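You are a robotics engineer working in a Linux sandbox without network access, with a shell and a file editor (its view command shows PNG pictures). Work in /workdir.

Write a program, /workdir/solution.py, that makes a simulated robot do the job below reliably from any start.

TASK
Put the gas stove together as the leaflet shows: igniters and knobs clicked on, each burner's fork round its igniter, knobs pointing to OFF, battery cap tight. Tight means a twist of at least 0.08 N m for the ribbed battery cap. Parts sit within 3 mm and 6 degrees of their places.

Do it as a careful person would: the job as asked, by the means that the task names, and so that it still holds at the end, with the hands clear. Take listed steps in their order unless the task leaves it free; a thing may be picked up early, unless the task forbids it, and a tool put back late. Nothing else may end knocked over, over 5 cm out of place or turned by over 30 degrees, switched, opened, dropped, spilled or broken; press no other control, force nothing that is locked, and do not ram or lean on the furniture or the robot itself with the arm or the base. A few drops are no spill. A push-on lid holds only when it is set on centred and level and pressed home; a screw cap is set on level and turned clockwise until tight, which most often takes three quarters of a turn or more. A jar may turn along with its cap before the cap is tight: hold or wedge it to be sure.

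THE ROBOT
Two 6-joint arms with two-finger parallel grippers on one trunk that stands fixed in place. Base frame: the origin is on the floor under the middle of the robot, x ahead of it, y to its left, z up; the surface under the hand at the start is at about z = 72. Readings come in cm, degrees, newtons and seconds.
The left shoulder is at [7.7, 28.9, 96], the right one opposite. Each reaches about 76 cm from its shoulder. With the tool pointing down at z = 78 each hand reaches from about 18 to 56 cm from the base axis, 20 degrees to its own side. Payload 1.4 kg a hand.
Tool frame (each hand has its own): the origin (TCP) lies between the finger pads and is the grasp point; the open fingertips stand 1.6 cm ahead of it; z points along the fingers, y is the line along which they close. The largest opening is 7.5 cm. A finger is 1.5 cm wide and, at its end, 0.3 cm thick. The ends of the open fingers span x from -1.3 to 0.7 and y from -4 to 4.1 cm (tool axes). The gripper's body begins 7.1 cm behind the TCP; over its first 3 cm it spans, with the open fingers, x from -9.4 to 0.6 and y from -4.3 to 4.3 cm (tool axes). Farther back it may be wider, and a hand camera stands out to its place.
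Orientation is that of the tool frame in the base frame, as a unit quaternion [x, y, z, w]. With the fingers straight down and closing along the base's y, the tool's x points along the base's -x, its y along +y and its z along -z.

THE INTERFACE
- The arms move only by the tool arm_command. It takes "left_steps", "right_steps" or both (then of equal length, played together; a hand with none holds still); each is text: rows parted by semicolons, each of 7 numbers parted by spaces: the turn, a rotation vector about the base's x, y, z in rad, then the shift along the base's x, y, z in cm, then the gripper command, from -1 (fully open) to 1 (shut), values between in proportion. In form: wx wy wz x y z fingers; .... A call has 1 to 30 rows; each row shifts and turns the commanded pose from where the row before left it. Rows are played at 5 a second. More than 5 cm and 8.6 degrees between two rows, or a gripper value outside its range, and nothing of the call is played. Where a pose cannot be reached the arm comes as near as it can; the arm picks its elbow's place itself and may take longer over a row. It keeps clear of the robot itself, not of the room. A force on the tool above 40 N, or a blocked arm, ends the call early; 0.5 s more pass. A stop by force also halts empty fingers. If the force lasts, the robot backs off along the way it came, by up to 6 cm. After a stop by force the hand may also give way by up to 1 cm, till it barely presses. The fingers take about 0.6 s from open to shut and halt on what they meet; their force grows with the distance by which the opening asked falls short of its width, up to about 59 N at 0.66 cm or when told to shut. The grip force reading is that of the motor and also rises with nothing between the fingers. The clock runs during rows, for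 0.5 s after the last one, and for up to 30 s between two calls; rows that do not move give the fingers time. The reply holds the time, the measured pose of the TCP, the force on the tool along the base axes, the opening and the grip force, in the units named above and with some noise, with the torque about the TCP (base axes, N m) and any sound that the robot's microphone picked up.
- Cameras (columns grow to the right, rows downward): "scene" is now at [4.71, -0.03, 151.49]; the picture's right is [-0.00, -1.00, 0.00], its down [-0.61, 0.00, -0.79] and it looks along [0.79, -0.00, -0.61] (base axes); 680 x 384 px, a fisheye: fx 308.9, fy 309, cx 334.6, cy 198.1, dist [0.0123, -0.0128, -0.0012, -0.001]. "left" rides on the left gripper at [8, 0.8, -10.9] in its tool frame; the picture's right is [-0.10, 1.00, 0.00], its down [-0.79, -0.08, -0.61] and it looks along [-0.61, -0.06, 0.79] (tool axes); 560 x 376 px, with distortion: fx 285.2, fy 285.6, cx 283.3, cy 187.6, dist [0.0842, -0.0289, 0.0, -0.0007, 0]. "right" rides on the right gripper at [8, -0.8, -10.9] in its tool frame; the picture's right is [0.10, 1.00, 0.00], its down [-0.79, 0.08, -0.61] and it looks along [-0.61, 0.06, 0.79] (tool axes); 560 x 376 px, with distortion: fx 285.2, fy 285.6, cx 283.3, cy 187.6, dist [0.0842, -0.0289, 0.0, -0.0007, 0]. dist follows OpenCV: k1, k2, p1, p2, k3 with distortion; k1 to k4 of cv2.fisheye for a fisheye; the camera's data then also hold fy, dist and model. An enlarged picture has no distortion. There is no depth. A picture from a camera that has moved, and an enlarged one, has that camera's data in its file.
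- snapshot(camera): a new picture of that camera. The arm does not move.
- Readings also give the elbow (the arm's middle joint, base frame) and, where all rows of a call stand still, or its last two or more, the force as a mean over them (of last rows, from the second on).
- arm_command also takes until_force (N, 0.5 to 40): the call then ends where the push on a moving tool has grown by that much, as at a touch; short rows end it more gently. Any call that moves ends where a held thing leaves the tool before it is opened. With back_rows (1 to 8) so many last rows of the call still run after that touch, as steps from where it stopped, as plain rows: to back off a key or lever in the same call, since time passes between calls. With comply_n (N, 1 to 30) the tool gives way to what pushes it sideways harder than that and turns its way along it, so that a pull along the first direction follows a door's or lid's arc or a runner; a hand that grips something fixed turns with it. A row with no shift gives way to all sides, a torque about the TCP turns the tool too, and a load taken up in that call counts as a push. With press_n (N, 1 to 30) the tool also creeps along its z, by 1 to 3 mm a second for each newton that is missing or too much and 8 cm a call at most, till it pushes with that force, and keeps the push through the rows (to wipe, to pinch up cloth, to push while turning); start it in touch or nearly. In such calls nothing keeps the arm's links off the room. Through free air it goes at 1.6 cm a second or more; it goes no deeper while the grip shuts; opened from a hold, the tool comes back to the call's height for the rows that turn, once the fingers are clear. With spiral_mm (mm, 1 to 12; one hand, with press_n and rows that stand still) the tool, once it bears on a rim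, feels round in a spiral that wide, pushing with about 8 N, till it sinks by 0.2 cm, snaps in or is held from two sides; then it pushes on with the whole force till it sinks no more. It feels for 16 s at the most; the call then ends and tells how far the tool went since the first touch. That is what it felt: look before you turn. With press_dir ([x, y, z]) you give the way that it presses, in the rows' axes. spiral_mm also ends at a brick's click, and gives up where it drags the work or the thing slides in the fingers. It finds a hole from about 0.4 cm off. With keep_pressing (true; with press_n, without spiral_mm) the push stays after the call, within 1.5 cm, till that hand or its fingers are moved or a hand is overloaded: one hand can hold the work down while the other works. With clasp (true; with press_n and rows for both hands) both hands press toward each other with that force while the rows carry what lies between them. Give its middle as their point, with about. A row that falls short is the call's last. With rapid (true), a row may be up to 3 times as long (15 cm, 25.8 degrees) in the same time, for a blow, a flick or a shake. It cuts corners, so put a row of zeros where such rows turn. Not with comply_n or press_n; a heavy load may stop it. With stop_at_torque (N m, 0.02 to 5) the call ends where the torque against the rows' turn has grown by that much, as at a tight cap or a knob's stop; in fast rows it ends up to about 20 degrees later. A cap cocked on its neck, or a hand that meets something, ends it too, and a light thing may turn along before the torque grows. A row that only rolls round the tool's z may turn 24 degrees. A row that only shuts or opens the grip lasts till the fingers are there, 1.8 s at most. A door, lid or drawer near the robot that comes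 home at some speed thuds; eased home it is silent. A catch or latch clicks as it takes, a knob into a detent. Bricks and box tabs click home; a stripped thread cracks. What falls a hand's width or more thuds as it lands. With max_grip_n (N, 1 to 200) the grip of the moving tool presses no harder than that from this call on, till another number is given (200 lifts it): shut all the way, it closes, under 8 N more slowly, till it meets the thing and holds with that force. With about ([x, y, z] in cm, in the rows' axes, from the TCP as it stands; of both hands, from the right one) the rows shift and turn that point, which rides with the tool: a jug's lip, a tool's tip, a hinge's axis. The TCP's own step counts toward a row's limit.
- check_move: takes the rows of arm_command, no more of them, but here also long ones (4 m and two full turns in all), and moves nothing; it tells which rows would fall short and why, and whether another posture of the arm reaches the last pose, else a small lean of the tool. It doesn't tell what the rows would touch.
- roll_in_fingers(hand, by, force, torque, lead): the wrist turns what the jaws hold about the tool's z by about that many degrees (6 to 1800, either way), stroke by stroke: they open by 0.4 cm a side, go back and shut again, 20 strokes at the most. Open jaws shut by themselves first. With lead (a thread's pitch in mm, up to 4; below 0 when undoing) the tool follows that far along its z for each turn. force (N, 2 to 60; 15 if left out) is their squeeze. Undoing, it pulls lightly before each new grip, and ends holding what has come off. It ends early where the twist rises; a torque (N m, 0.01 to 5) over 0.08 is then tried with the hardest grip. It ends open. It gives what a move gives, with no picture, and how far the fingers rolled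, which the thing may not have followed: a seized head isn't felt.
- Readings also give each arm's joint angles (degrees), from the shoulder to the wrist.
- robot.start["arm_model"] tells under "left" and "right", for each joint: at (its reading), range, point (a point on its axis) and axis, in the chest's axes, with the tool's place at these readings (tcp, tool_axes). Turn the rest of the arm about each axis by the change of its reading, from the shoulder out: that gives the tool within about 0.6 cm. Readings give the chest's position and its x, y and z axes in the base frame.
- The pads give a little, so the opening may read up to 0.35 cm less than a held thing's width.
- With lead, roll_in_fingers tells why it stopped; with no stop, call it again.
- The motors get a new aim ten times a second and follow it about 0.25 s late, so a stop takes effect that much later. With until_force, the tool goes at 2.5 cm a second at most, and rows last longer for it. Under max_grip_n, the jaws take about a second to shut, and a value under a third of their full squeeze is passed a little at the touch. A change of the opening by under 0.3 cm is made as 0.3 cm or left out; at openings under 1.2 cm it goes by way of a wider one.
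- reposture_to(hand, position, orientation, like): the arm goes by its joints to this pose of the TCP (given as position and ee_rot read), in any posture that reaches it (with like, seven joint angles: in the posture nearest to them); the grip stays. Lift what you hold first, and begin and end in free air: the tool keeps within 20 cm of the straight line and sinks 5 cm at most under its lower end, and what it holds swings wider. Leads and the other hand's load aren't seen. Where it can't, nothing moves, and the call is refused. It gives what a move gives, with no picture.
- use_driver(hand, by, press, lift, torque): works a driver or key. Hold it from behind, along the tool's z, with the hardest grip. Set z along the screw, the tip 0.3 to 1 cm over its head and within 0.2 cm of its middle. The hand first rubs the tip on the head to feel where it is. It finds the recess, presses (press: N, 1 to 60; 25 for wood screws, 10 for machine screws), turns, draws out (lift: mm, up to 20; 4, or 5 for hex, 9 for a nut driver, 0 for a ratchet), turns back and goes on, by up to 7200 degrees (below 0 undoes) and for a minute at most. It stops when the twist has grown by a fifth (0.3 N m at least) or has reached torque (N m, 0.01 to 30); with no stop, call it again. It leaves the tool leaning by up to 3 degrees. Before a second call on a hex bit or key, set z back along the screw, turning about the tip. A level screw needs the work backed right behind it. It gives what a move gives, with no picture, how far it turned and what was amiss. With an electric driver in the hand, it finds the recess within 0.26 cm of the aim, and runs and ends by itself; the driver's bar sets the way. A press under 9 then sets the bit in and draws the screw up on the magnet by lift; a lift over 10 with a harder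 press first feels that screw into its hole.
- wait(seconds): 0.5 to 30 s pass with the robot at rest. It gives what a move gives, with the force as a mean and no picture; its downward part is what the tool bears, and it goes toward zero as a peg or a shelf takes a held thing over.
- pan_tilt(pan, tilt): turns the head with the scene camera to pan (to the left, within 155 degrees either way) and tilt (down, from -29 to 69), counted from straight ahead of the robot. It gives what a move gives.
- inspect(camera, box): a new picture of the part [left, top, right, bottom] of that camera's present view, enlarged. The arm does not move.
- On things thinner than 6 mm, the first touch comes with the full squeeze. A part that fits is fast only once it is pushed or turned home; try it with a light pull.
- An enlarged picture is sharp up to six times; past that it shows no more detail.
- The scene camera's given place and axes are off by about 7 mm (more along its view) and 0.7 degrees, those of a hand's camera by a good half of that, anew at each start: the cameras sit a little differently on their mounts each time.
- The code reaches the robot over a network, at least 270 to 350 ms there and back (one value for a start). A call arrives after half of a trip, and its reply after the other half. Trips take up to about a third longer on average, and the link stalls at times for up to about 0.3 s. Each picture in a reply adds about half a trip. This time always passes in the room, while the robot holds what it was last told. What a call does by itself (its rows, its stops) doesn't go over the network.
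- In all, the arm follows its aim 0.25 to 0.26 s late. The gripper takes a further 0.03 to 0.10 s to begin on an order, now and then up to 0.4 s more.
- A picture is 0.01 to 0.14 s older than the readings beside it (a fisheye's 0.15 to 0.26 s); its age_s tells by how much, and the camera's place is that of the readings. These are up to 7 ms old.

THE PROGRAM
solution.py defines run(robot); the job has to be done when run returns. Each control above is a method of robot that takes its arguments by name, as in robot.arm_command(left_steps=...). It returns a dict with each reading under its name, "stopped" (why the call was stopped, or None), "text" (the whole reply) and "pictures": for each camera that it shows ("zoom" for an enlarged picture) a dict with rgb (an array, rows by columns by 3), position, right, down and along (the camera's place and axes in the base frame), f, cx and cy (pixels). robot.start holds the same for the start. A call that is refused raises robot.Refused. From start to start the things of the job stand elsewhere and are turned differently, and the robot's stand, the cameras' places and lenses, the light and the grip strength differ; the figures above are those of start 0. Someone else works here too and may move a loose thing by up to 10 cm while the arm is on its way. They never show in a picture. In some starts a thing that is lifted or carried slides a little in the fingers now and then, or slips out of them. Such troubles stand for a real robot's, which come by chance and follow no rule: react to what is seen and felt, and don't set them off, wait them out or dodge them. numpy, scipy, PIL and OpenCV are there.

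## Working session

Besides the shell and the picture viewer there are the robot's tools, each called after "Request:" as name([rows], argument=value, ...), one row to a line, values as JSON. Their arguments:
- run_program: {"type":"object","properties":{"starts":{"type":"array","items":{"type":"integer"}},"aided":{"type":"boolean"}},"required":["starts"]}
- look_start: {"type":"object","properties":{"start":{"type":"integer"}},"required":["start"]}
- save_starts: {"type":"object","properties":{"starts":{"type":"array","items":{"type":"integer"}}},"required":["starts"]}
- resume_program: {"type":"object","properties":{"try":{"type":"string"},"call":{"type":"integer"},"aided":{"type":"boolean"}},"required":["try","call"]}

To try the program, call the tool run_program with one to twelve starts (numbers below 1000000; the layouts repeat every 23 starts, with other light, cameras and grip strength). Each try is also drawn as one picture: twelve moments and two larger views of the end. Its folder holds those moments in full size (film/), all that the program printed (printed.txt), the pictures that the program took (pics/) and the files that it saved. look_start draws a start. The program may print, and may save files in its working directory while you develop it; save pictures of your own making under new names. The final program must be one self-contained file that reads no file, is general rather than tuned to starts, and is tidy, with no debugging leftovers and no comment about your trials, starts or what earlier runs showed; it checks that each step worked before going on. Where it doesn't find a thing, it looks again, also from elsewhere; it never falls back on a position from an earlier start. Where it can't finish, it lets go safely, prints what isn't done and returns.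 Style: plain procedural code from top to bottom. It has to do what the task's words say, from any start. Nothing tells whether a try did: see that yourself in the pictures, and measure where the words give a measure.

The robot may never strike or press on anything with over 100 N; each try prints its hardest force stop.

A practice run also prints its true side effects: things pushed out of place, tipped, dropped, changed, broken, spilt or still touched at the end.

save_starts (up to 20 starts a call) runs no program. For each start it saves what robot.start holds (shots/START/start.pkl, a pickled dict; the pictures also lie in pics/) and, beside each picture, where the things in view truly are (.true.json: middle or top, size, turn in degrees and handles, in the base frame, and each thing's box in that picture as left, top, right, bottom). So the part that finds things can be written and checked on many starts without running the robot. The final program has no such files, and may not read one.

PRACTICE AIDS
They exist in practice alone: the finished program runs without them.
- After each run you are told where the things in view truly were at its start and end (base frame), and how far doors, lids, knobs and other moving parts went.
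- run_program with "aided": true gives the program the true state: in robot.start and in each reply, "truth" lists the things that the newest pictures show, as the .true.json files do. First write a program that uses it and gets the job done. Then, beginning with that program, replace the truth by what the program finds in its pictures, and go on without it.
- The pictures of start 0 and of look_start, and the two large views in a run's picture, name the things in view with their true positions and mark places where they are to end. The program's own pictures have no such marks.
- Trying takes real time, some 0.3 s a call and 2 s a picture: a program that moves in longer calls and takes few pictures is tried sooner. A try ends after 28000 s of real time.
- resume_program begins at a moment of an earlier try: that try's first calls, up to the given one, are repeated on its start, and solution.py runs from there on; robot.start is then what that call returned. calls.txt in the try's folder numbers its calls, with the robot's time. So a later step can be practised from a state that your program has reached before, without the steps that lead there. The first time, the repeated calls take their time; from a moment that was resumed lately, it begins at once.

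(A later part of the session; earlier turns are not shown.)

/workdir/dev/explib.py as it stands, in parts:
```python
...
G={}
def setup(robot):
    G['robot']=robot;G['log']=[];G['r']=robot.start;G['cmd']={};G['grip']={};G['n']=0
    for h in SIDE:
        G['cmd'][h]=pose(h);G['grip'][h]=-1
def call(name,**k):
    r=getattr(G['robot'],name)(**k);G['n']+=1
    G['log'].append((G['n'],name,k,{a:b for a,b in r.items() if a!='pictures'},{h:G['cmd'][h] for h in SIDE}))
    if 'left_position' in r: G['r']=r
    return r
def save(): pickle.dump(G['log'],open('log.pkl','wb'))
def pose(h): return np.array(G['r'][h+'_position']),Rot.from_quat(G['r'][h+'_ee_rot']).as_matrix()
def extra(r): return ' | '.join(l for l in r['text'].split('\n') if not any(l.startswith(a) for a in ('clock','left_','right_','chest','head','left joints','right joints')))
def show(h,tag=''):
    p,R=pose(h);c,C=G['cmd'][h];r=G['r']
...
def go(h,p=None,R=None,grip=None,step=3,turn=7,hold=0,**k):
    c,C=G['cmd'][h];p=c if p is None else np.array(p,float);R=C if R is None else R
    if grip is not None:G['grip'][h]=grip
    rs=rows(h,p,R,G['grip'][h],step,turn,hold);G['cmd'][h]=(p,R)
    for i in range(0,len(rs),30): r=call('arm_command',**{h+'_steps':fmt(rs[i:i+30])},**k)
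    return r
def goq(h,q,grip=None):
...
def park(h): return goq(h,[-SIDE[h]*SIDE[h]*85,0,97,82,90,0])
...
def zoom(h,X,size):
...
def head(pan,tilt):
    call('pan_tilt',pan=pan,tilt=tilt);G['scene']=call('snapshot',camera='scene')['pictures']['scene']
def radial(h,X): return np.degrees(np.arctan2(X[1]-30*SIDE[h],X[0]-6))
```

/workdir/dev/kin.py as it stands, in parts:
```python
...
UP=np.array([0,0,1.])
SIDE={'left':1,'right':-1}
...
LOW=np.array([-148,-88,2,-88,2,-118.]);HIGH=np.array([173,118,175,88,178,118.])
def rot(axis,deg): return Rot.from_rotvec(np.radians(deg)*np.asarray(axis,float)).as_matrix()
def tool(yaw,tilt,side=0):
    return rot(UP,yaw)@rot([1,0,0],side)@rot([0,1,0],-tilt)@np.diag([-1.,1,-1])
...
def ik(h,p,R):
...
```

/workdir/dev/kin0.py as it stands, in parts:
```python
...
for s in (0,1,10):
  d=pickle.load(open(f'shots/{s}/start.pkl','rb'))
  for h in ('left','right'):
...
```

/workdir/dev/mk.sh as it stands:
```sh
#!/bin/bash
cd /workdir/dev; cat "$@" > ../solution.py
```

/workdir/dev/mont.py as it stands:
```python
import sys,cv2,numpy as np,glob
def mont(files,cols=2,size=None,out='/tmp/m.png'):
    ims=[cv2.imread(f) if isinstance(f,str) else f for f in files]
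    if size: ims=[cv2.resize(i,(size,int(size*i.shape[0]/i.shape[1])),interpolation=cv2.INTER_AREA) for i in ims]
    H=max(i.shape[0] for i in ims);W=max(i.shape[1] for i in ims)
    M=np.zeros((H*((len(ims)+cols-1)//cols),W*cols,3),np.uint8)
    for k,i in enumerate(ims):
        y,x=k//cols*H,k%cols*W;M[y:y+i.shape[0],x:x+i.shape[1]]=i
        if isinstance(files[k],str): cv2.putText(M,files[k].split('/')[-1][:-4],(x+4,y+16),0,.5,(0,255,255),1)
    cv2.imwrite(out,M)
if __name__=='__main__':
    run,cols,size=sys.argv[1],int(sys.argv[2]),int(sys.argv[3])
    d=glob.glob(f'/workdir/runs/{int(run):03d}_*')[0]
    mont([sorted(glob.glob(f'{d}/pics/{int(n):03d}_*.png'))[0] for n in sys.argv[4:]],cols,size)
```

View /tmp/m1.png

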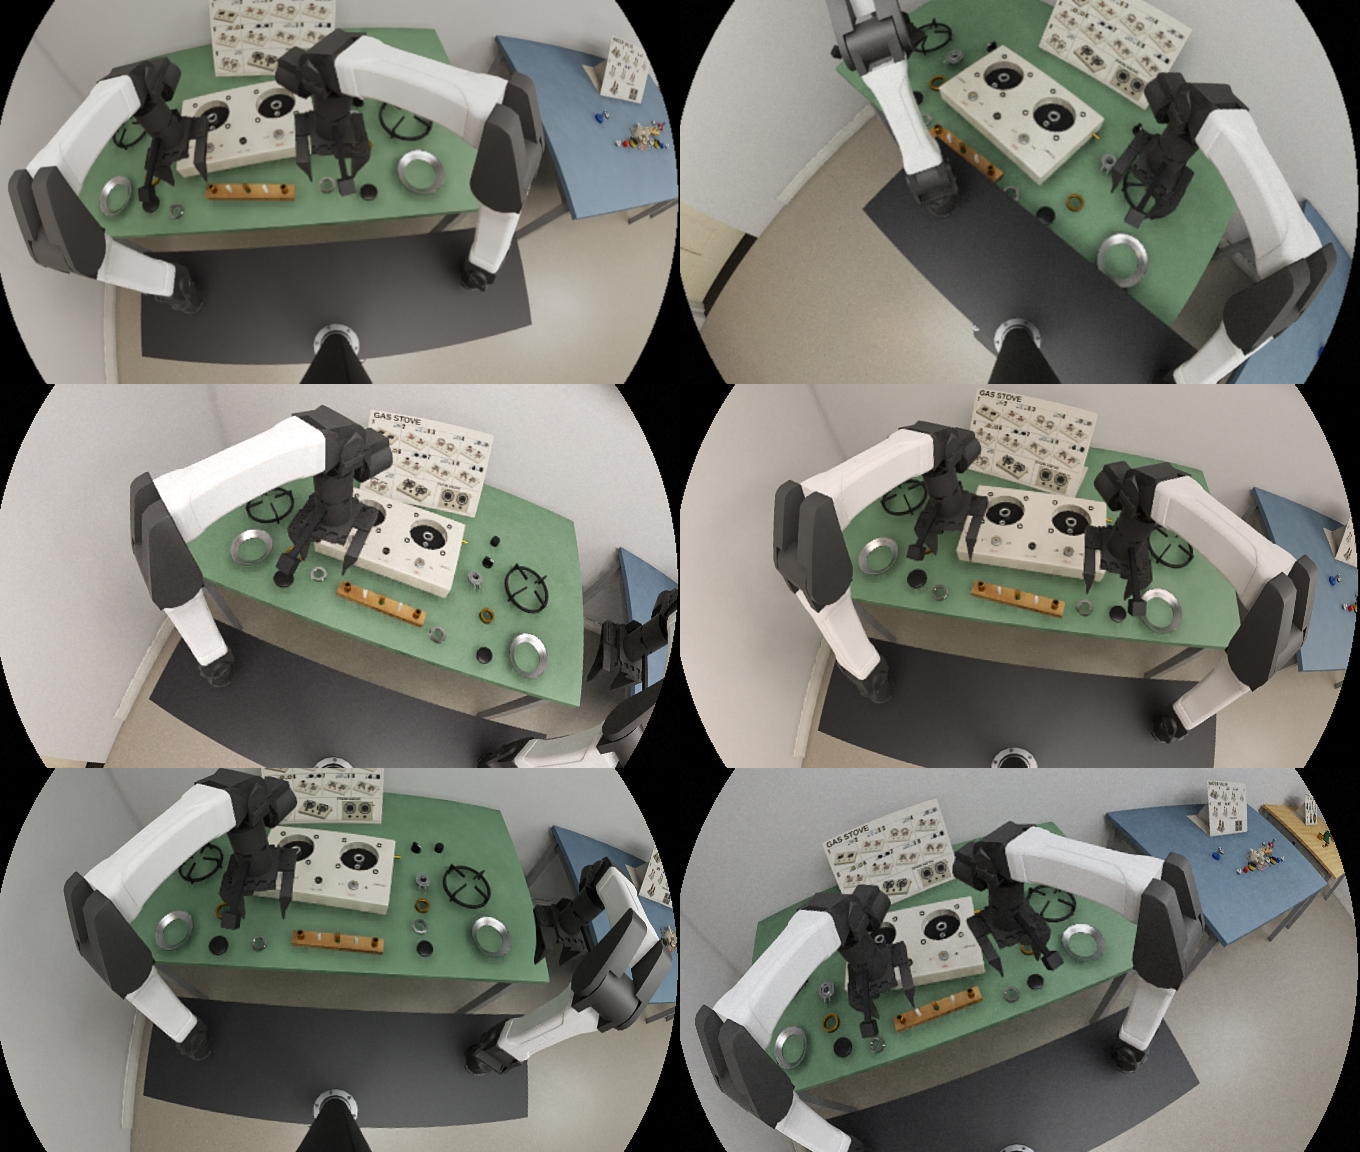

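View /tmp/m.png

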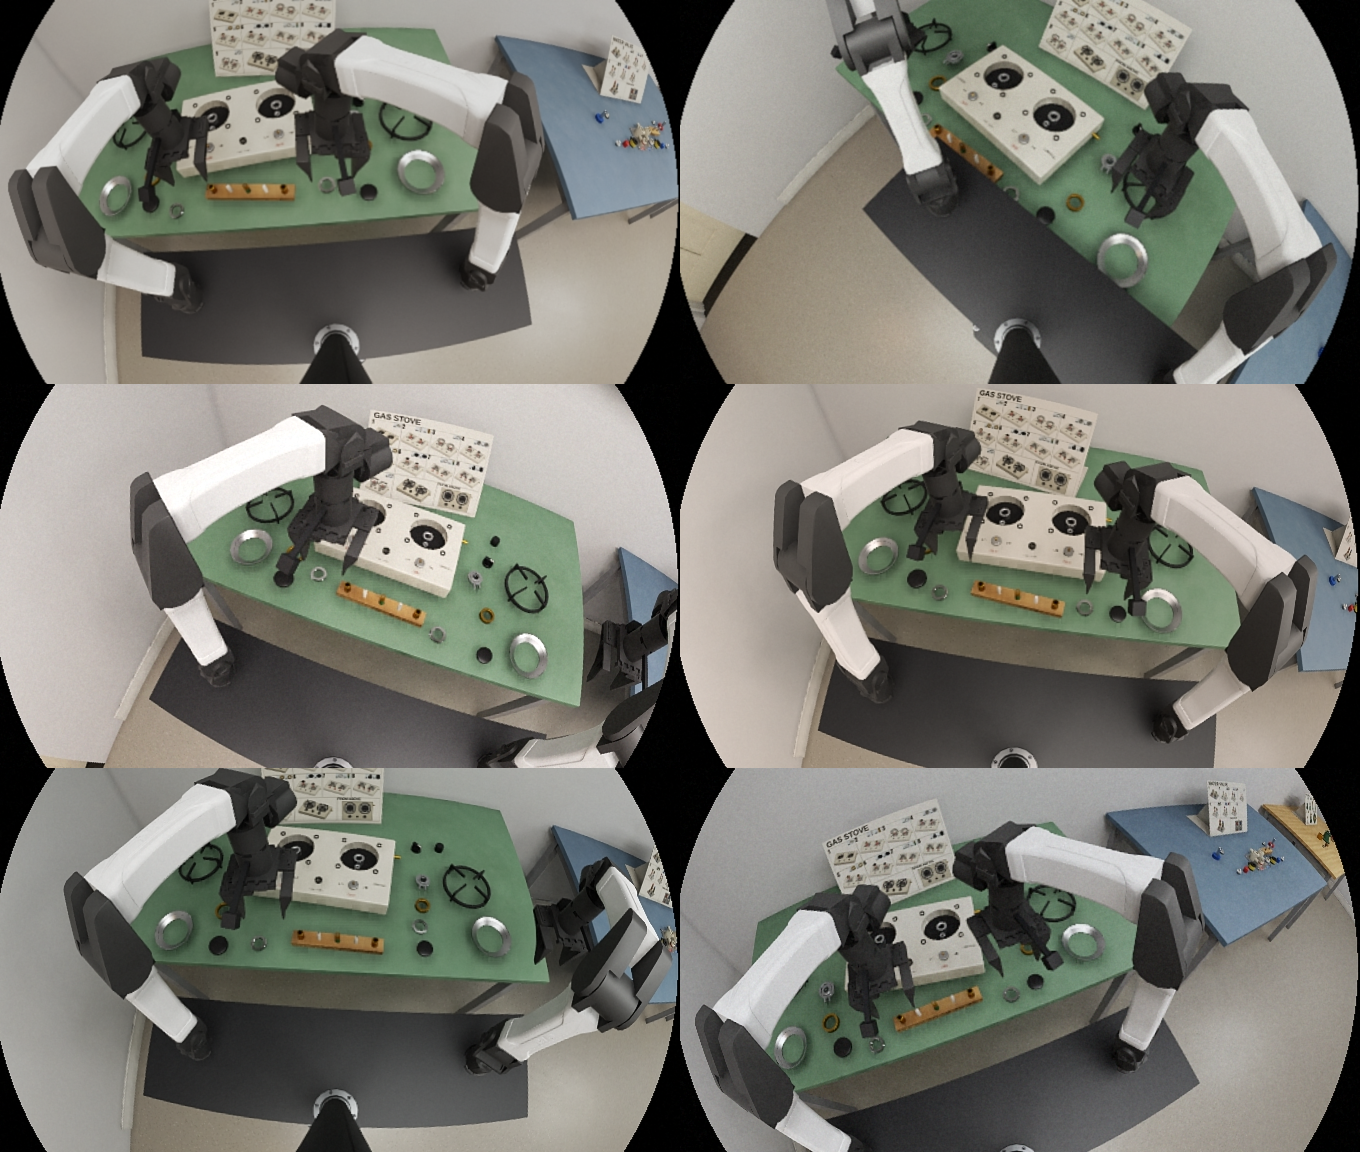

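```bash
cd /workdir; python3 dev/mont.py 4 2 680 5 7 9 10 && cp /tmp/m.png /tmp/m1.png &&  python3 dev/mont.py 4 2 680 11 13 15 57; tail -5 runs/004_start0/calls.txt
```

```text
44 51.4 s snapshot
45 54.5 s arm_command
46 55.9 s pan_tilt
47 56.4 s snapshot
48 56.9 s inspect
```

View /tmp/m1.png

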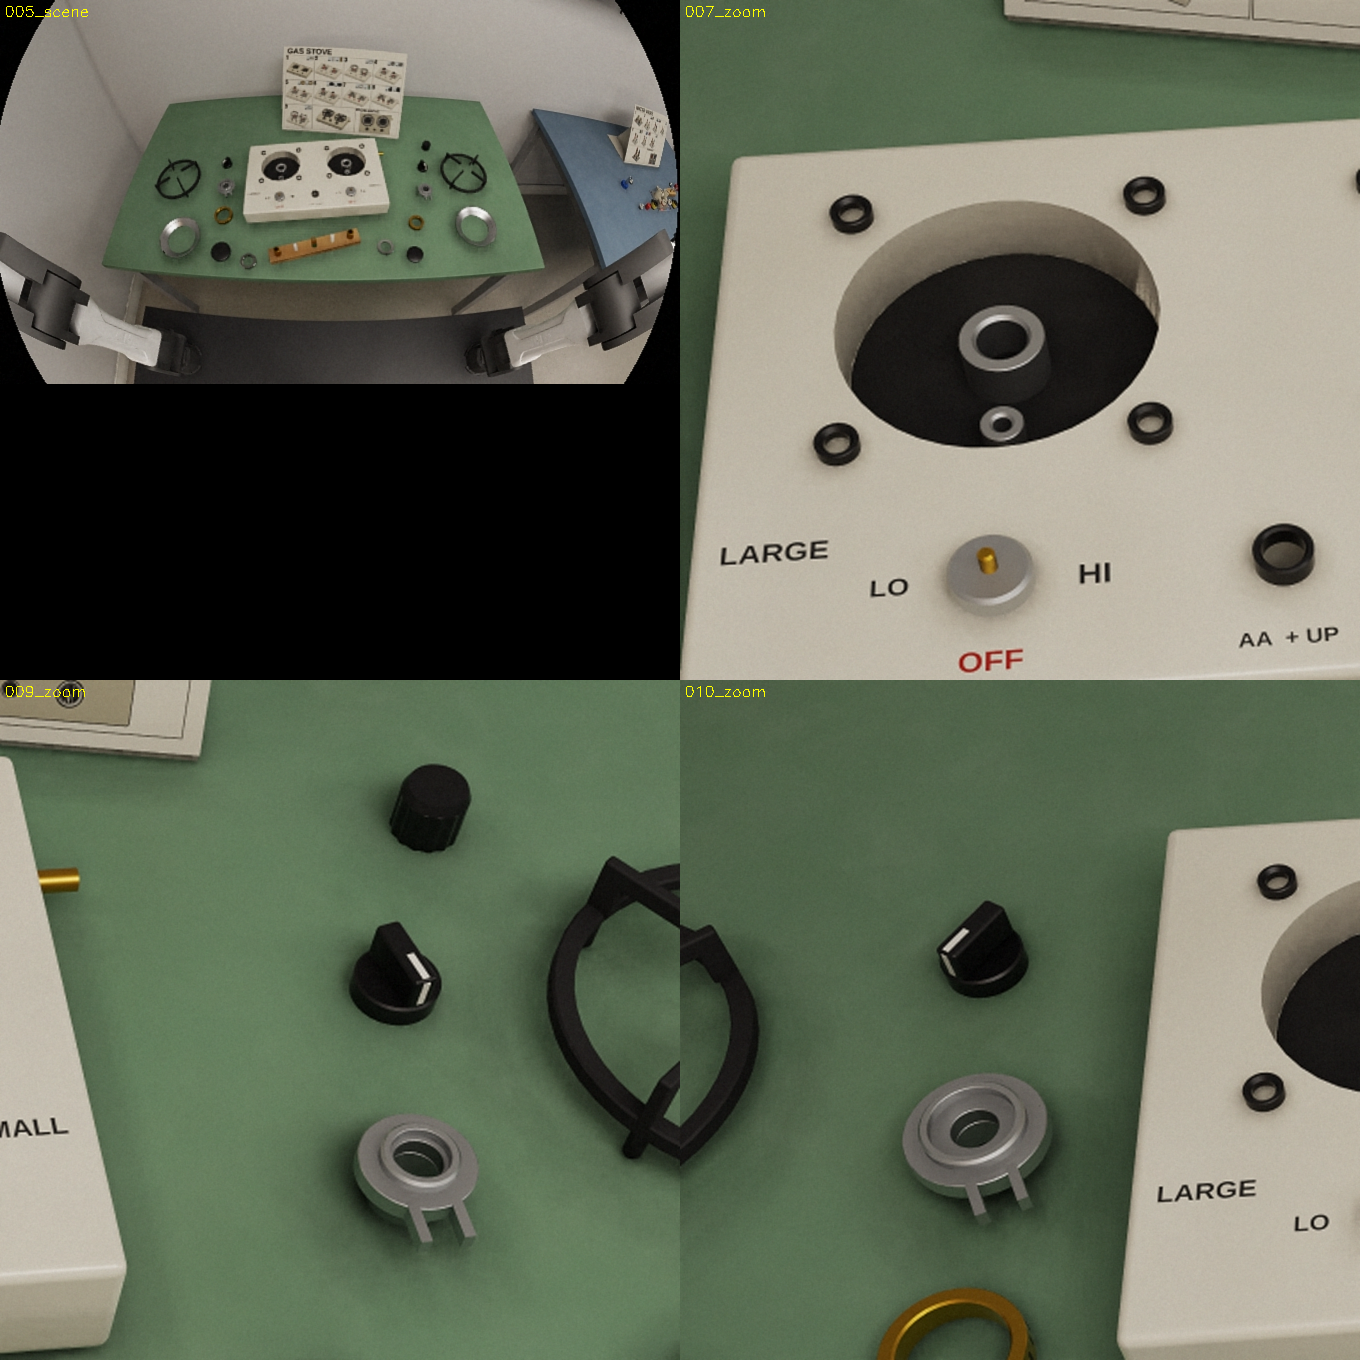

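View /tmp/m.png

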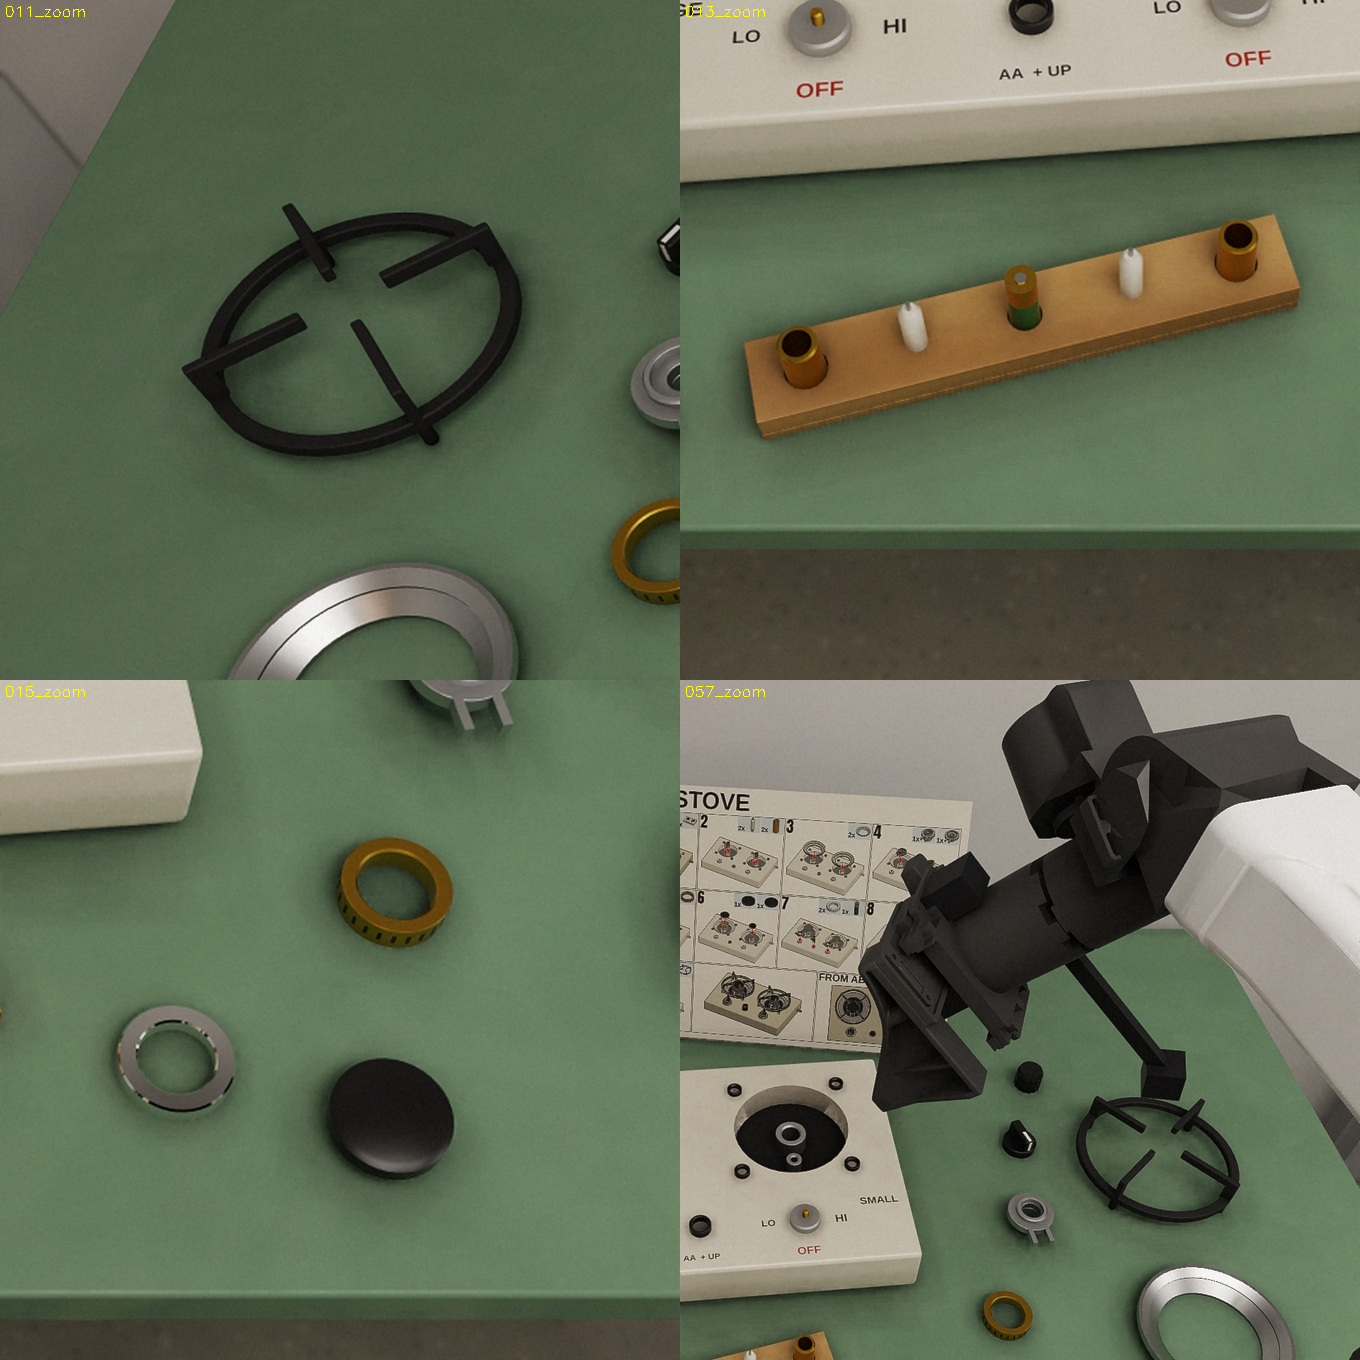

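```bash
cd /workdir; cat > /tmp/t.py <<'E'
import pickle,numpy as np,cv2,json
def proj(c,X):
    M=np.array([c['right'],c['down'],c['along']]).T;v=(X-c['position'])@M
    return cv2.fisheye.projectPoints(v.reshape(-1,1,3),np.zeros(3),np.zeros(3),np.array([[c['f'],0,c['cx']],[0,c['fy'],c['cy']],[0,0,1]]),c['dist'])[0].reshape(X.shape[:-1]+(2,))
out=[]
for s in range(20):
    d=pickle.load(open(f'shots/{s}/start.pkl','rb'));c=d['pictures']['scene']
    st=[t for t in json.load(open(f'shots/{s}/pics/000_scene.true.json'))['things'] if 'stove' in t['name']][0]['centre']
    k=4.5
    xs=st[0]+25-np.arange(0,62*k)/k;ys=st[1]-10-np.arange(0,52*k)/k
    X=np.stack(np.broadcast_arrays(xs[:,None],ys[None],73.2),-1).astype(float)
    im=cv2.remap(c['rgb'][...,::-1].copy(),proj(c,X).astype(np.float32),None,cv2.INTER_CUBIC)
    r=np.hypot(X[...,0]-6,X[...,1]+30)
    for R,col in ((60,(255,255,0)),(65,(0,255,255)),(70,(0,0,255)),(75,(255,0,255))): im[np.abs(r-R)<.1]=col
    cv2.putText(im,str(s),(3,15),0,.5,(255,255,255),2);out.append(im)
cv2.imwrite('/tmp/m.png',np.vstack([np.hstack(out[i:i+5]) for i in range(0,20,5)]))
E
python3 /tmp/t.py
```

```text
(no output)
```

View /tmp/m.png

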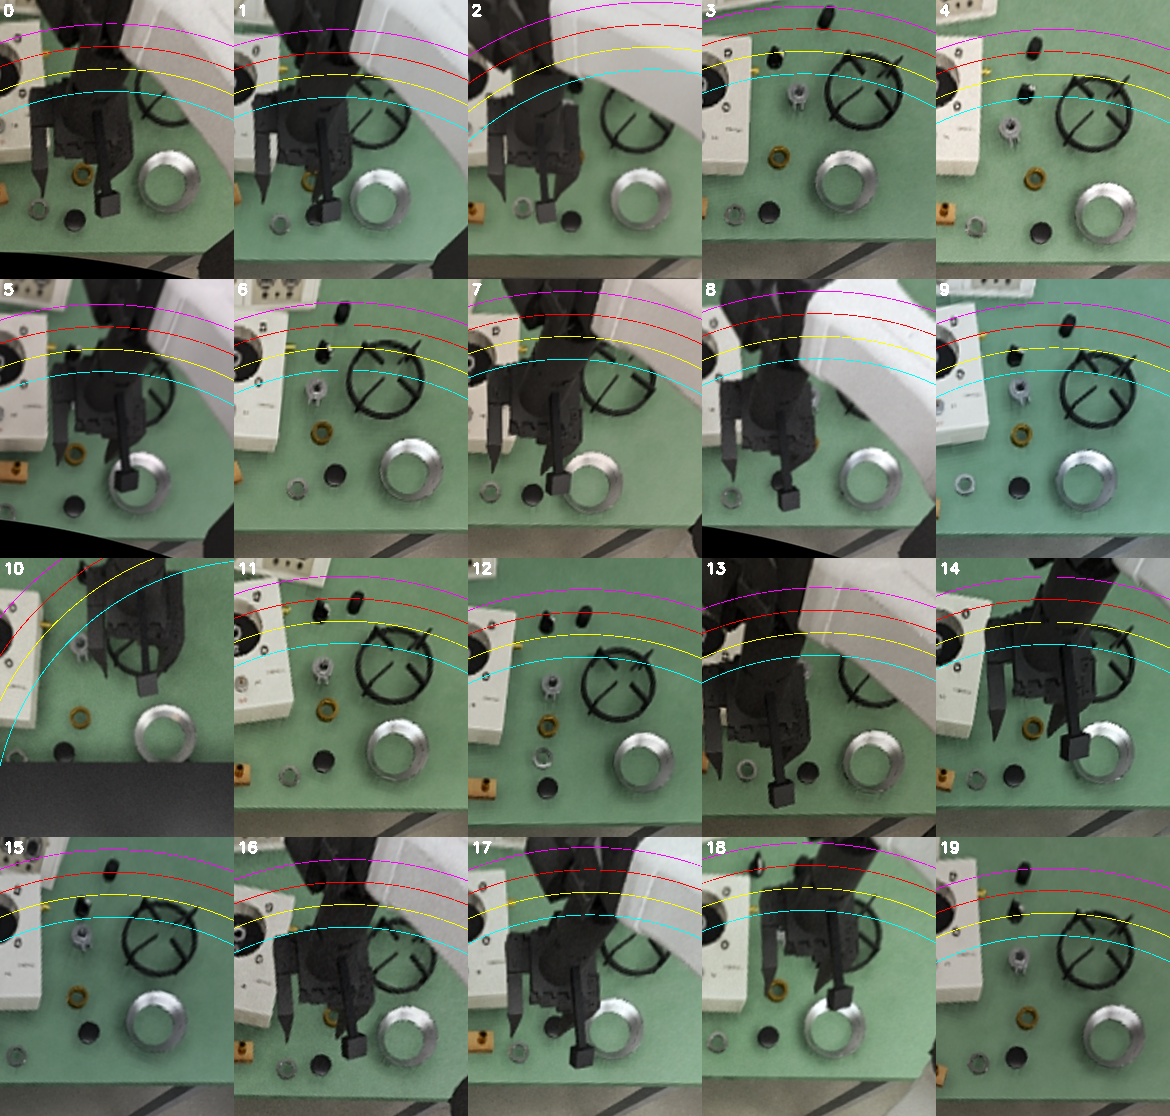

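```bash
cd /workdir && python3 - <<'E'
s=open('dev/explib.py').read()
s=s.replace("""    if 'left_position' in r: G['r']=r
""","""    if 'left_position' in r: G['r']=r
    if r.get('pictures'):
        import cv2
        for c in r['pictures'].values():
            cv2.imwrite('c%03d.png'%G['n'],c['rgb'][...,::-1]);G['log'][-1][3]['cam']={a:b for a,b in c.items() if a!='rgb'};G['log'][-1][3]['state']={a:b for a,b in G['r'].items() if a!='pictures'}
""")
s+='''
def movej(h,p,R,grip=None):
    q,sp=ik(h,np.array(p,float),R)
    if sp<0 or (q<LOW).any() or (q>HIGH).any(): print('UNREACHABLE',h,p,q.round(),sp)
    return goq(h,q,grip)
def look(h,X,tilt,dist,ray=20,dyaw=0):
    X=np.array(X,float);R=tool(radial(h,X)+dyaw,tilt)
    d=R@np.array([-np.sin(np.radians(ray)),0,np.cos(np.radians(ray))])
    p=X-d*dist-R@np.array([8,.8*SIDE[h],-10.9])
    return p,R
'''
open('dev/explib.py','w').write(s)
s=open('dev/mont.py').read()
s=s.replace("""sorted(glob.glob(f'{d}/pics/{int(n):03d}_*.png'))[0]""","""f'{d}/c{int(n):03d}.png'""")
open('dev/mont.py','w').write(s)
E
cat > dev/e2.py <<'E'
def shots(h,X,views,size):
    for tilt,dist,ray,dyaw in views:
        p,R=look(h,X,tilt,dist,ray,dyaw)
        q,sp=ik(h,p,R)
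        if sp<0.3 or (q<LOW).any() or (q>HIGH).any() or p[2]<82.5: print('skip',X,tilt,dist,ray,dyaw,p.round(),round(sp,1));continue
        goq(h,q);go(h,hold=2);call('snapshot',camera=h);zoom(h,X,size);print(G['n'],h,X,tilt,dist,ray,dyaw,p.round(1))
def run(robot):
    setup(robot)
    for h in SIDE: park(h)
    head(0,50)
    h='right';cam=G['scene']['position']
    for ax,g in ((1,-1),(0,-1),(0,1)):
        best=None
        for p in ([40,-12,112],[45,-10,108],[40,-20,105],[48,-15,115],[50,-25,112]):
            p=np.array(p,float);d=p-cam;d/=np.linalg.norm(d);a=np.cross(d,UP);a/=np.linalg.norm(a)
            for sg in (1,-1):
                for t in range(0,360,5):
                    z=rot(d,t)@a
                    R=np.column_stack([np.cross(sg*d,z),sg*d,z]) if ax==1 else np.column_stack([sg*d,np.cross(z,sg*d),z])
                    q,sp=ik(h,p+4*z,R);m=min((q-LOW).min(),(HIGH-q).min(),sp*5)
                    if z[2]<0.1 and (best is None or m>best[0]): best=(m,q,p)
        print(best);goq(h,best[1],g);go(h,hold=2);zoom('scene',best[2],150);print(G['n'],'grip',ax)
    goq(h,ik(h,np.array([38,-30,95.]),tool(0,0))[0],-1)
    shots(h,[56.9,-28.3,73.8],[(0,25,12,0),(30,30,12,0),(0,25,15,60)],110)
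    shots(h,[46.8,-23.9,72.6],[(0,23,12,0),(35,30,10,0)],110)
    shots(h,[36.7,-22.2,72.7],[(0,23,12,0),(35,30,10,0)],110)
    shots(h,[39.3,-14.3,72.4],[(0,23,12,0),(35,30,10,0)],110)
    shots(h,[44.8,-42.6,72.9],[(0,24,18,0),(35,32,10,0)],210)
    shots(h,[64.9,-43.3,74.4],[(15,28,15,0),(35,32,12,0)],220)
    shots(h,[66.5,-26.5,73.4],[(20,27,12,0),(35,32,12,0)],100)
    shots(h,[76,-28,73.4],[(35,32,12,0)],100)
    shots(h,[41,-2,75],[(0,20,15,0),(35,27,10,-30)],170)
    shots(h,[65,-4,76],[(15,27,15,-20),(30,24,10,0)],150)
    shots(h,[54,-4,78],[(0,18,15,-20),(30,20,10,0)],130)
    park(h)
    h='left'
    goq(h,ik(h,np.array([38,30,95.]),tool(0,0))[0],-1)
    shots(h,[58.4,33.6,73.8],[(0,25,12,0),(30,30,12,0),(0,25,15,-60)],120)
    shots(h,[49.2,33,72.6],[(0,23,12,0),(35,30,10,0)],110)
    shots(h,[37.1,31.5,72.7],[(0,23,12,0),(35,30,10,0)],110)
    shots(h,[39.3,5.1,75],[(0,20,15,0),(35,27,10,35)],170)
    shots(h,[64,15,76],[(15,25,15,10),(30,24,10,0)],150)
    shots(h,[54,5.7,78],[(0,18,15,20),(30,20,10,0)],130)
    save()
E
dev/mk.sh kin.py explib.py e2.py
```

```text
(no output)
```

Request:
run_program(starts=[0])

```text
start 0: the program ran to its end; ended at 144 s after 108 calls; force stops 0; side effects: none; picture: runs/005_start0/film.png
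truly, at the start (base frame, cm): cream gas stove middle [61.2, 4.7, 75.9], turned -85.0 degrees; brass mixer tube middle [36.6, 14.8, 74.6], turned -75.0 degrees; drip ring middle [41.0, 45.6, 72.9], turned -88.0 degrees; large burner head middle [58.4, 33.6, 73.4], turned -64.0 degrees; large flame ring middle [49.2, 33.0, 72.6], turned -89.0 degrees; large burner cap middle [37.1, 31.5, 72.7], turned -92.0 degrees; black pan support middle [62.6, 52.5, 74.4], turned -97.0 degrees; chrome knob bezel middle [34.8, 23.2, 72.4], turned -78.0 degrees; brass mixer tube middle [41.9, -4.5, 74.6], turned -75.0 degrees; drip ring middle [44.8, -42.6, 72.9], turned -107.0 degrees; small burner head middle [56.9, -28.3, 73.4], turned -82.0 degrees; small flame ring middle [46.8, -23.9, 72.6], turned -99.0 degrees; small burner cap middle [36.7, -22.2, 72.7], turned -84.0 degrees; black pan support middle [64.9, -43.3, 74.4], turned -92.0 degrees; chrome knob bezel middle [39.3, -14.3, 72.4], turned -102.0 degrees; green igniter battery middle [39.3, 5.1, 75.1], turned -75.0 degrees
truly, at the end (base frame, cm): cream gas stove middle [61.2, 4.7, 75.9], turned -85.0 degrees; brass mixer tube middle [36.6, 14.8, 74.6], turned -75.0 degrees; large burner head middle [58.4, 33.6, 73.4], turned -64.0 degrees; large flame ring middle [49.2, 33.0, 72.6], turned -89.0 degrees; large burner cap middle [37.1, 31.5, 72.7], turned -92.0 degrees; chrome knob bezel middle [34.8, 23.2, 72.4], turned -78.0 degrees; brass mixer tube middle [41.9, -4.5, 74.6], turned -75.0 degrees; drip ring middle [44.8, -42.6, 72.9], turned -107.0 degrees; small burner head middle [56.9, -28.3, 73.4], turned -82.0 degrees; small flame ring middle [46.8, -23.9, 72.6], turned -99.0 degrees; small burner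 cap middle [36.7, -22.2, 72.7], turned -84.0 degrees; black pan support middle [64.9, -43.3, 74.4], turned -92.0 degrees; chrome knob bezel middle [39.3, -14.3, 72.4], turned -102.0 degrees; green igniter battery middle [39.3, 5.1, 75.1], turned -75.0 degrees; black stove knob middle [68.0, -29.5, 73.3], turned -71.0 degrees; ribbed battery cap middle [77.4, -32.4, 73.3], turned -69.0 degrees
(np.float64(28.74430155523053), array([  8.79051357,  -0.92178148, 125.4834816 , -41.55138779,
        30.74430156,  50.58178668]), array([ 40., -12., 112.]))
7 grip 1
(np.float64(35.35492351533356), array([ 15.44267578, -12.88452471, 135.61987052, -38.62013501,
        37.35492352, -40.74950405]), array([ 40., -12., 112.]))
10 grip 0
(np.float64(35.35492351533356), array([ 15.44267578, -12.88452471, 135.61987052, -38.62013501,
        37.35492352, -40.74950405]), array([ 40., -12., 112.]))
13 grip 0
skip [56.9, -28.3, 73.8] 0 25 12 0 [ 60. -27.  87.] -6.6
18 right [56.9, -28.3, 73.8] 30 30 12 0 [ 49.2 -27.8  90.7]
skip [56.9, -28.3, 73.8] 0 25 15 60 [ 57. -27.  87.] -2.0
22 right [46.8, -23.9, 72.6] 0 23 12 0 [ 49.9 -22.6  84.2]
26 right [46.8, -23.9, 72.6] 35 30 10 0 [ 38.4 -24.4  89.5]
30 right [36.7, -22.2, 72.7] 0 23 12 0 [ 39.6 -20.6  84.3]
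34 right [36.7, -22.2, 72.7] 35 30 10 0 [ 28.4 -23.5  89.6]
38 right [39.3, -14.3, 72.4] 0 23 12 0 [ 41.9 -12.2  84. ]
42 right [39.3, -14.3, 72.4] 35 30 10 0 [ 31.4 -17.2  89.3]
46 right [44.8, -42.6, 72.9] 0 24 18 0 [ 45.6 -42.   84.8]
50 right [44.8, -42.6, 72.9] 35 32 10 0 [ 35.7 -38.8  91.2]
skip [64.9, -43.3, 74.4] 15 28 15 0 [ 62. -42.  90.] -4.5
54 right [64.9, -43.3, 74.4] 35 32 12 0 [ 54.7 -40.2  91.9]
skip [66.5, -26.5, 73.4] 20 27 12 0 [ 63. -26.  89.] -2.5
58 right [66.5, -26.5, 73.4] 35 32 12 0 [ 55.9 -26.3  90.9]
62 right [76, -28, 73.4] 35 32 12 0 [ 65.4 -27.5  90.9]
skip [41, -2, 75] 0 20 15 0 [43.  0. 83.] 0.3
66 right [41, -2, 75] 35 27 10 -30 [34.7 -2.2 89.8]
skip [65, -4, 76] 15 27 15 -20 [62. -3. 91.] -9.7
skip [65, -4, 76] 30 24 10 0 [62. -4. 89.] -2.0
skip [54, -4, 78] 0 18 15 -20 [57. -3. 84.] -9.8
70 right [54, -4, 78] 30 20 10 0 [53.2 -3.5 87.9]
skip [58.4, 33.6, 73.8] 0 25 12 0 [61. 33. 87.] -8.1
76 left [58.4, 33.6, 73.8] 30 30 12 0 [50.8 32.3 90.7]
skip [58.4, 33.6, 73.8] 0 25 15 -60 [59. 32. 87.] -3.5
80 left [49.2, 33, 72.6] 0 23 12 0 [52.5 32.4 84.2]
84 left [49.2, 33, 72.6] 35 30 10 0 [40.9 31.6 89.5]
88 left [37.1, 31.5, 72.7] 0 23 12 0 [40.4 30.9 84.3]
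92 left [37.1, 31.5, 72.7] 35 30 10 0 [28.7 30.3 89.6]
96 left [39.3, 5.1, 75] 0 20 15 0 [41.1  2.8 83.4]
100 left [39.3, 5.1, 75] 35 27 10 35 [33.   4.5 89.8]
skip [64, 15, 76] 15 25 15 10 [62. 14. 89.] -5.3
104 left [64, 15, 76] 30 24 10 0 [60.8 15.  88.9]
skip [54, 5.7, 78] 0 18 15 20 [57.  5. 84.] -9.1
108 left [54, 5.7, 78] 30 20 10 0 [53.2  5.2 87.9]
```

```bash
cd /workdir; cat runs/005_start0/printed.txt | cut -c1-110
```

```text
(np.float64(28.74430155523053), array([  8.79051357,  -0.92178148, 125.4834816 , -41.55138779,
        30.74430156,  50.58178668]), array([ 40., -12., 112.]))
7 grip 1
(np.float64(35.35492351533356), array([ 15.44267578, -12.88452471, 135.61987052, -38.62013501,
        37.35492352, -40.74950405]), array([ 40., -12., 112.]))
10 grip 0
(np.float64(35.35492351533356), array([ 15.44267578, -12.88452471, 135.61987052, -38.62013501,
        37.35492352, -40.74950405]), array([ 40., -12., 112.]))
13 grip 0
skip [56.9, -28.3, 73.8] 0 25 12 0 [ 60. -27.  87.] -6.6
18 right [56.9, -28.3, 73.8] 30 30 12 0 [ 49.2 -27.8  90.7]
skip [56.9, -28.3, 73.8] 0 25 15 60 [ 57. -27.  87.] -2.0
22 right [46.8, -23.9, 72.6] 0 23 12 0 [ 49.9 -22.6  84.2]
26 right [46.8, -23.9, 72.6] 35 30 10 0 [ 38.4 -24.4  89.5]
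30 right [36.7, -22.2, 72.7] 0 23 12 0 [ 39.6 -20.6  84.3]
34 right [36.7, -22.2, 72.7] 35 30 10 0 [ 28.4 -23.5  89.6]
38 right [39.3, -14.3, 72.4] 0 23 12 0 [ 41.9 -12.2  84. ]
42 right [39.3, -14.3, 72.4] 35 30 10 0 [ 31.4 -17.2  89.3]
46 right [44.8, -42.6, 72.9] 0 24 18 0 [ 45.6 -42.   84.8]
50 right [44.8, -42.6, 72.9] 35 32 10 0 [ 35.7 -38.8  91.2]
skip [64.9, -43.3, 74.4] 15 28 15 0 [ 62. -42.  90.] -4.5
54 right [64.9, -43.3, 74.4] 35 32 12 0 [ 54.7 -40.2  91.9]
skip [66.5, -26.5, 73.4] 20 27 12 0 [ 63. -26.  89.] -2.5
58 right [66.5, -26.5, 73.4] 35 32 12 0 [ 55.9 -26.3  90.9]
62 right [76, -28, 73.4] 35 32 12 0 [ 65.4 -27.5  90.9]
skip [41, -2, 75] 0 20 15 0 [43.  0. 83.] 0.3
66 right [41, -2, 75] 35 27 10 -30 [34.7 -2.2 89.8]
skip [65, -4, 76] 15 27 15 -20 [62. -3. 91.] -9.7
skip [65, -4, 76] 30 24 10 0 [62. -4. 89.] -2.0
skip [54, -4, 78] 0 18 15 -20 [57. -3. 84.] -9.8
70 right [54, -4, 78] 30 20 10 0 [53.2 -3.5 87.9]
skip [58.4, 33.6, 73.8] 0 25 12 0 [61. 33. 87.] -8.1
76 left [58.4, 33.6, 73.8] 30 30 12 0 [50.8 32.3 90.7]
skip [58.4, 33.6, 73.8] 0 25 15 -60 [59. 32. 87.] -3.5
80 left [49.2, 33, 72.6] 0 23 12 0 [52.5 32.4 84.2]
84 left [49.2, 33, 72.6] 35 30 10 0 [40.9 31.6 89.5]
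88 left [37.1, 31.5, 72.7] 0 23 12 0 [40.4 30.9 84.3]
92 left [37.1, 31.5, 72.7] 35 30 10 0 [28.7 30.3 89.6]
96 left [39.3, 5.1, 75] 0 20 15 0 [41.1  2.8 83.4]
100 left [39.3, 5.1, 75] 35 27 10 35 [33.   4.5 89.8]
skip [64, 15, 76] 15 25 15 10 [62. 14. 89.] -5.3
104 left [64, 15, 76] 30 24 10 0 [60.8 15.  88.9]
skip [54, 5.7, 78] 0 18 15 20 [57.  5. 84.] -9.1
108 left [54, 5.7, 78] 30 20 10 0 [53.2  5.2 87.9]
```

```bash
cd /workdir; python3 dev/mont.py 5 3 450 7 10 13 && cp /tmp/m.png /tmp/m1.png && python3 dev/mont.py 5 3 450 18 76 22 26 30 34 38 42 58 && ls -la /tmp/m.png /tmp/m1.png; python3 -c "
import pickle
L=pickle.load(open('runs/005_start0/log.pkl','rb'))
for n in (7,18,17): print(L[n-1][1:3],{k:v for k,v in L[n-1][3]['cam'].items()})
import cv2;print(cv2.imread('runs/005_start0/c018.png').shape)"
```

```text
-rw-r--r-- 1 agent agent 1279922 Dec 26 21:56 /tmp/m.png
-rw-r--r-- 1 agent agent  896834 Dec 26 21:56 /tmp/m1.png
('inspect', {'camera': 'scene', 'box': [329, 101, 479, 251]}) {'position': array([  3.63,   0.  , 149.58]), 'right': array([ 2.e-04, -1.e+00,  0.e+00]), 'down': array([-7.663e-01, -2.000e-04, -6.425e-01]), 'along': array([ 6.425e-01,  1.000e-04, -7.663e-01]), 'f': 1256.9, 'cx': 23.4, 'cy': 443.5, 'age_s': 0.198}
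('inspect', {'camera': 'right', 'box': [221, 0, 331, 110]}) {'position': array([ 36.99, -29.25,  96.67]), 'right': array([-0.1267,  0.9911, -0.0412]), 'down': array([0.369 , 0.0856, 0.9255]), 'along': array([ 0.9207,  0.102 , -0.3766]), 'f': 1017.9, 'cx': 305.5, 'cy': 649.4, 'age_s': 0.047}
('snapshot', {'camera': 'right'}) {'position': array([ 37.  , -29.25,  96.67]), 'right': array([-0.1266,  0.9911, -0.0412]), 'down': array([0.3689, 0.0856, 0.9255]), 'along': array([ 0.9208,  0.102 , -0.3765]), 'f': 285.2, 'cx': 283.3, 'cy': 187.6, 'fy': 285.6, 'dist': array([ 0.0842, -0.0289,  0.    , -0.0007,  0.    ]), 'model': 'radial', 'age_s': 0.032}
(375, 560, 3)
```

View /tmp/m1.png

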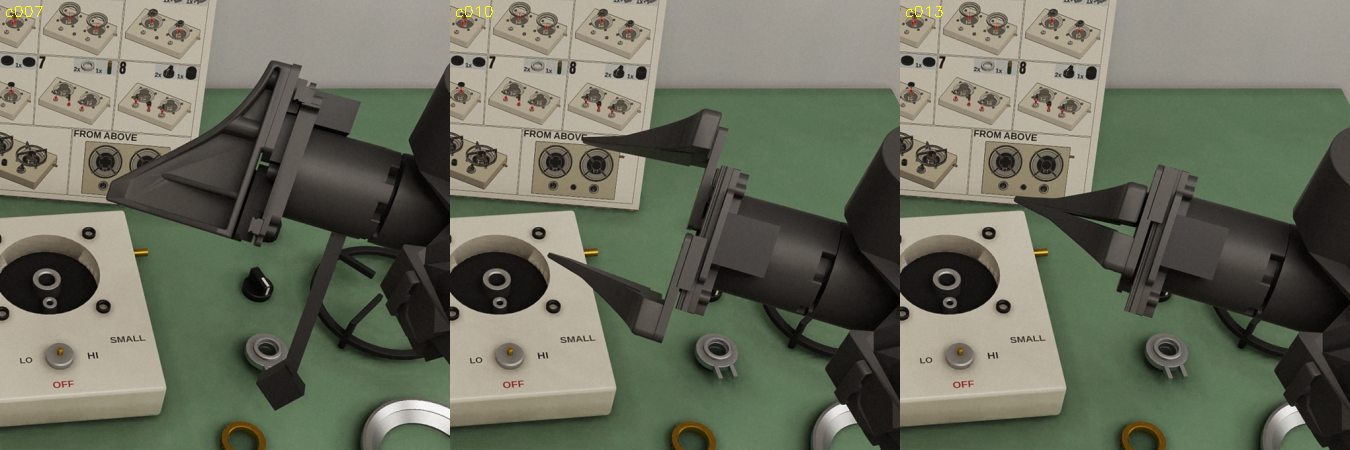

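View /tmp/m.png

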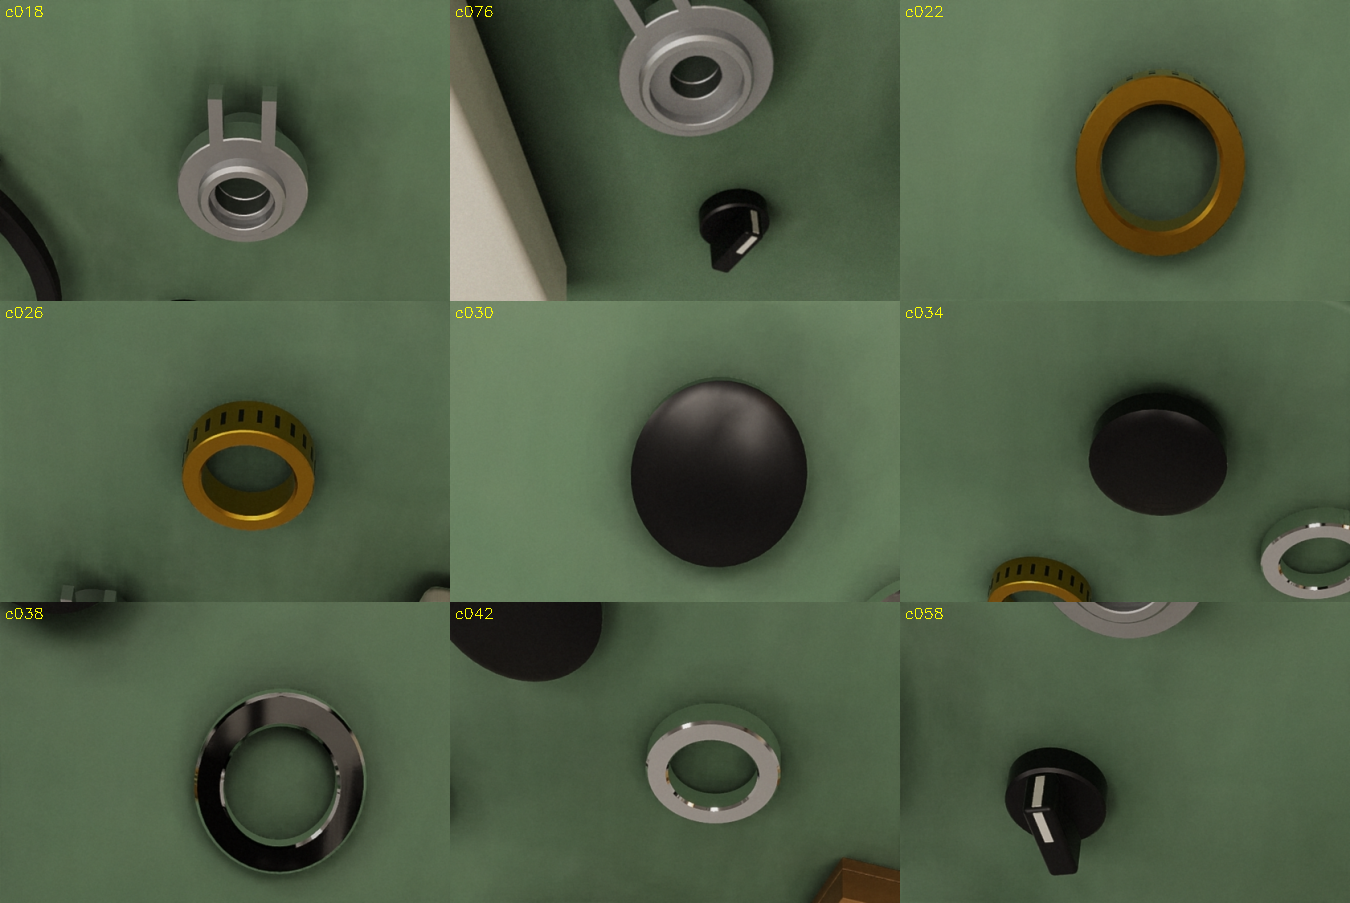

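```bash
cd /workdir; python3 dev/mont.py 5 3 500 46 50 54 62 66 70 96 100 104 108 103 107
```

```text
(no output)
```

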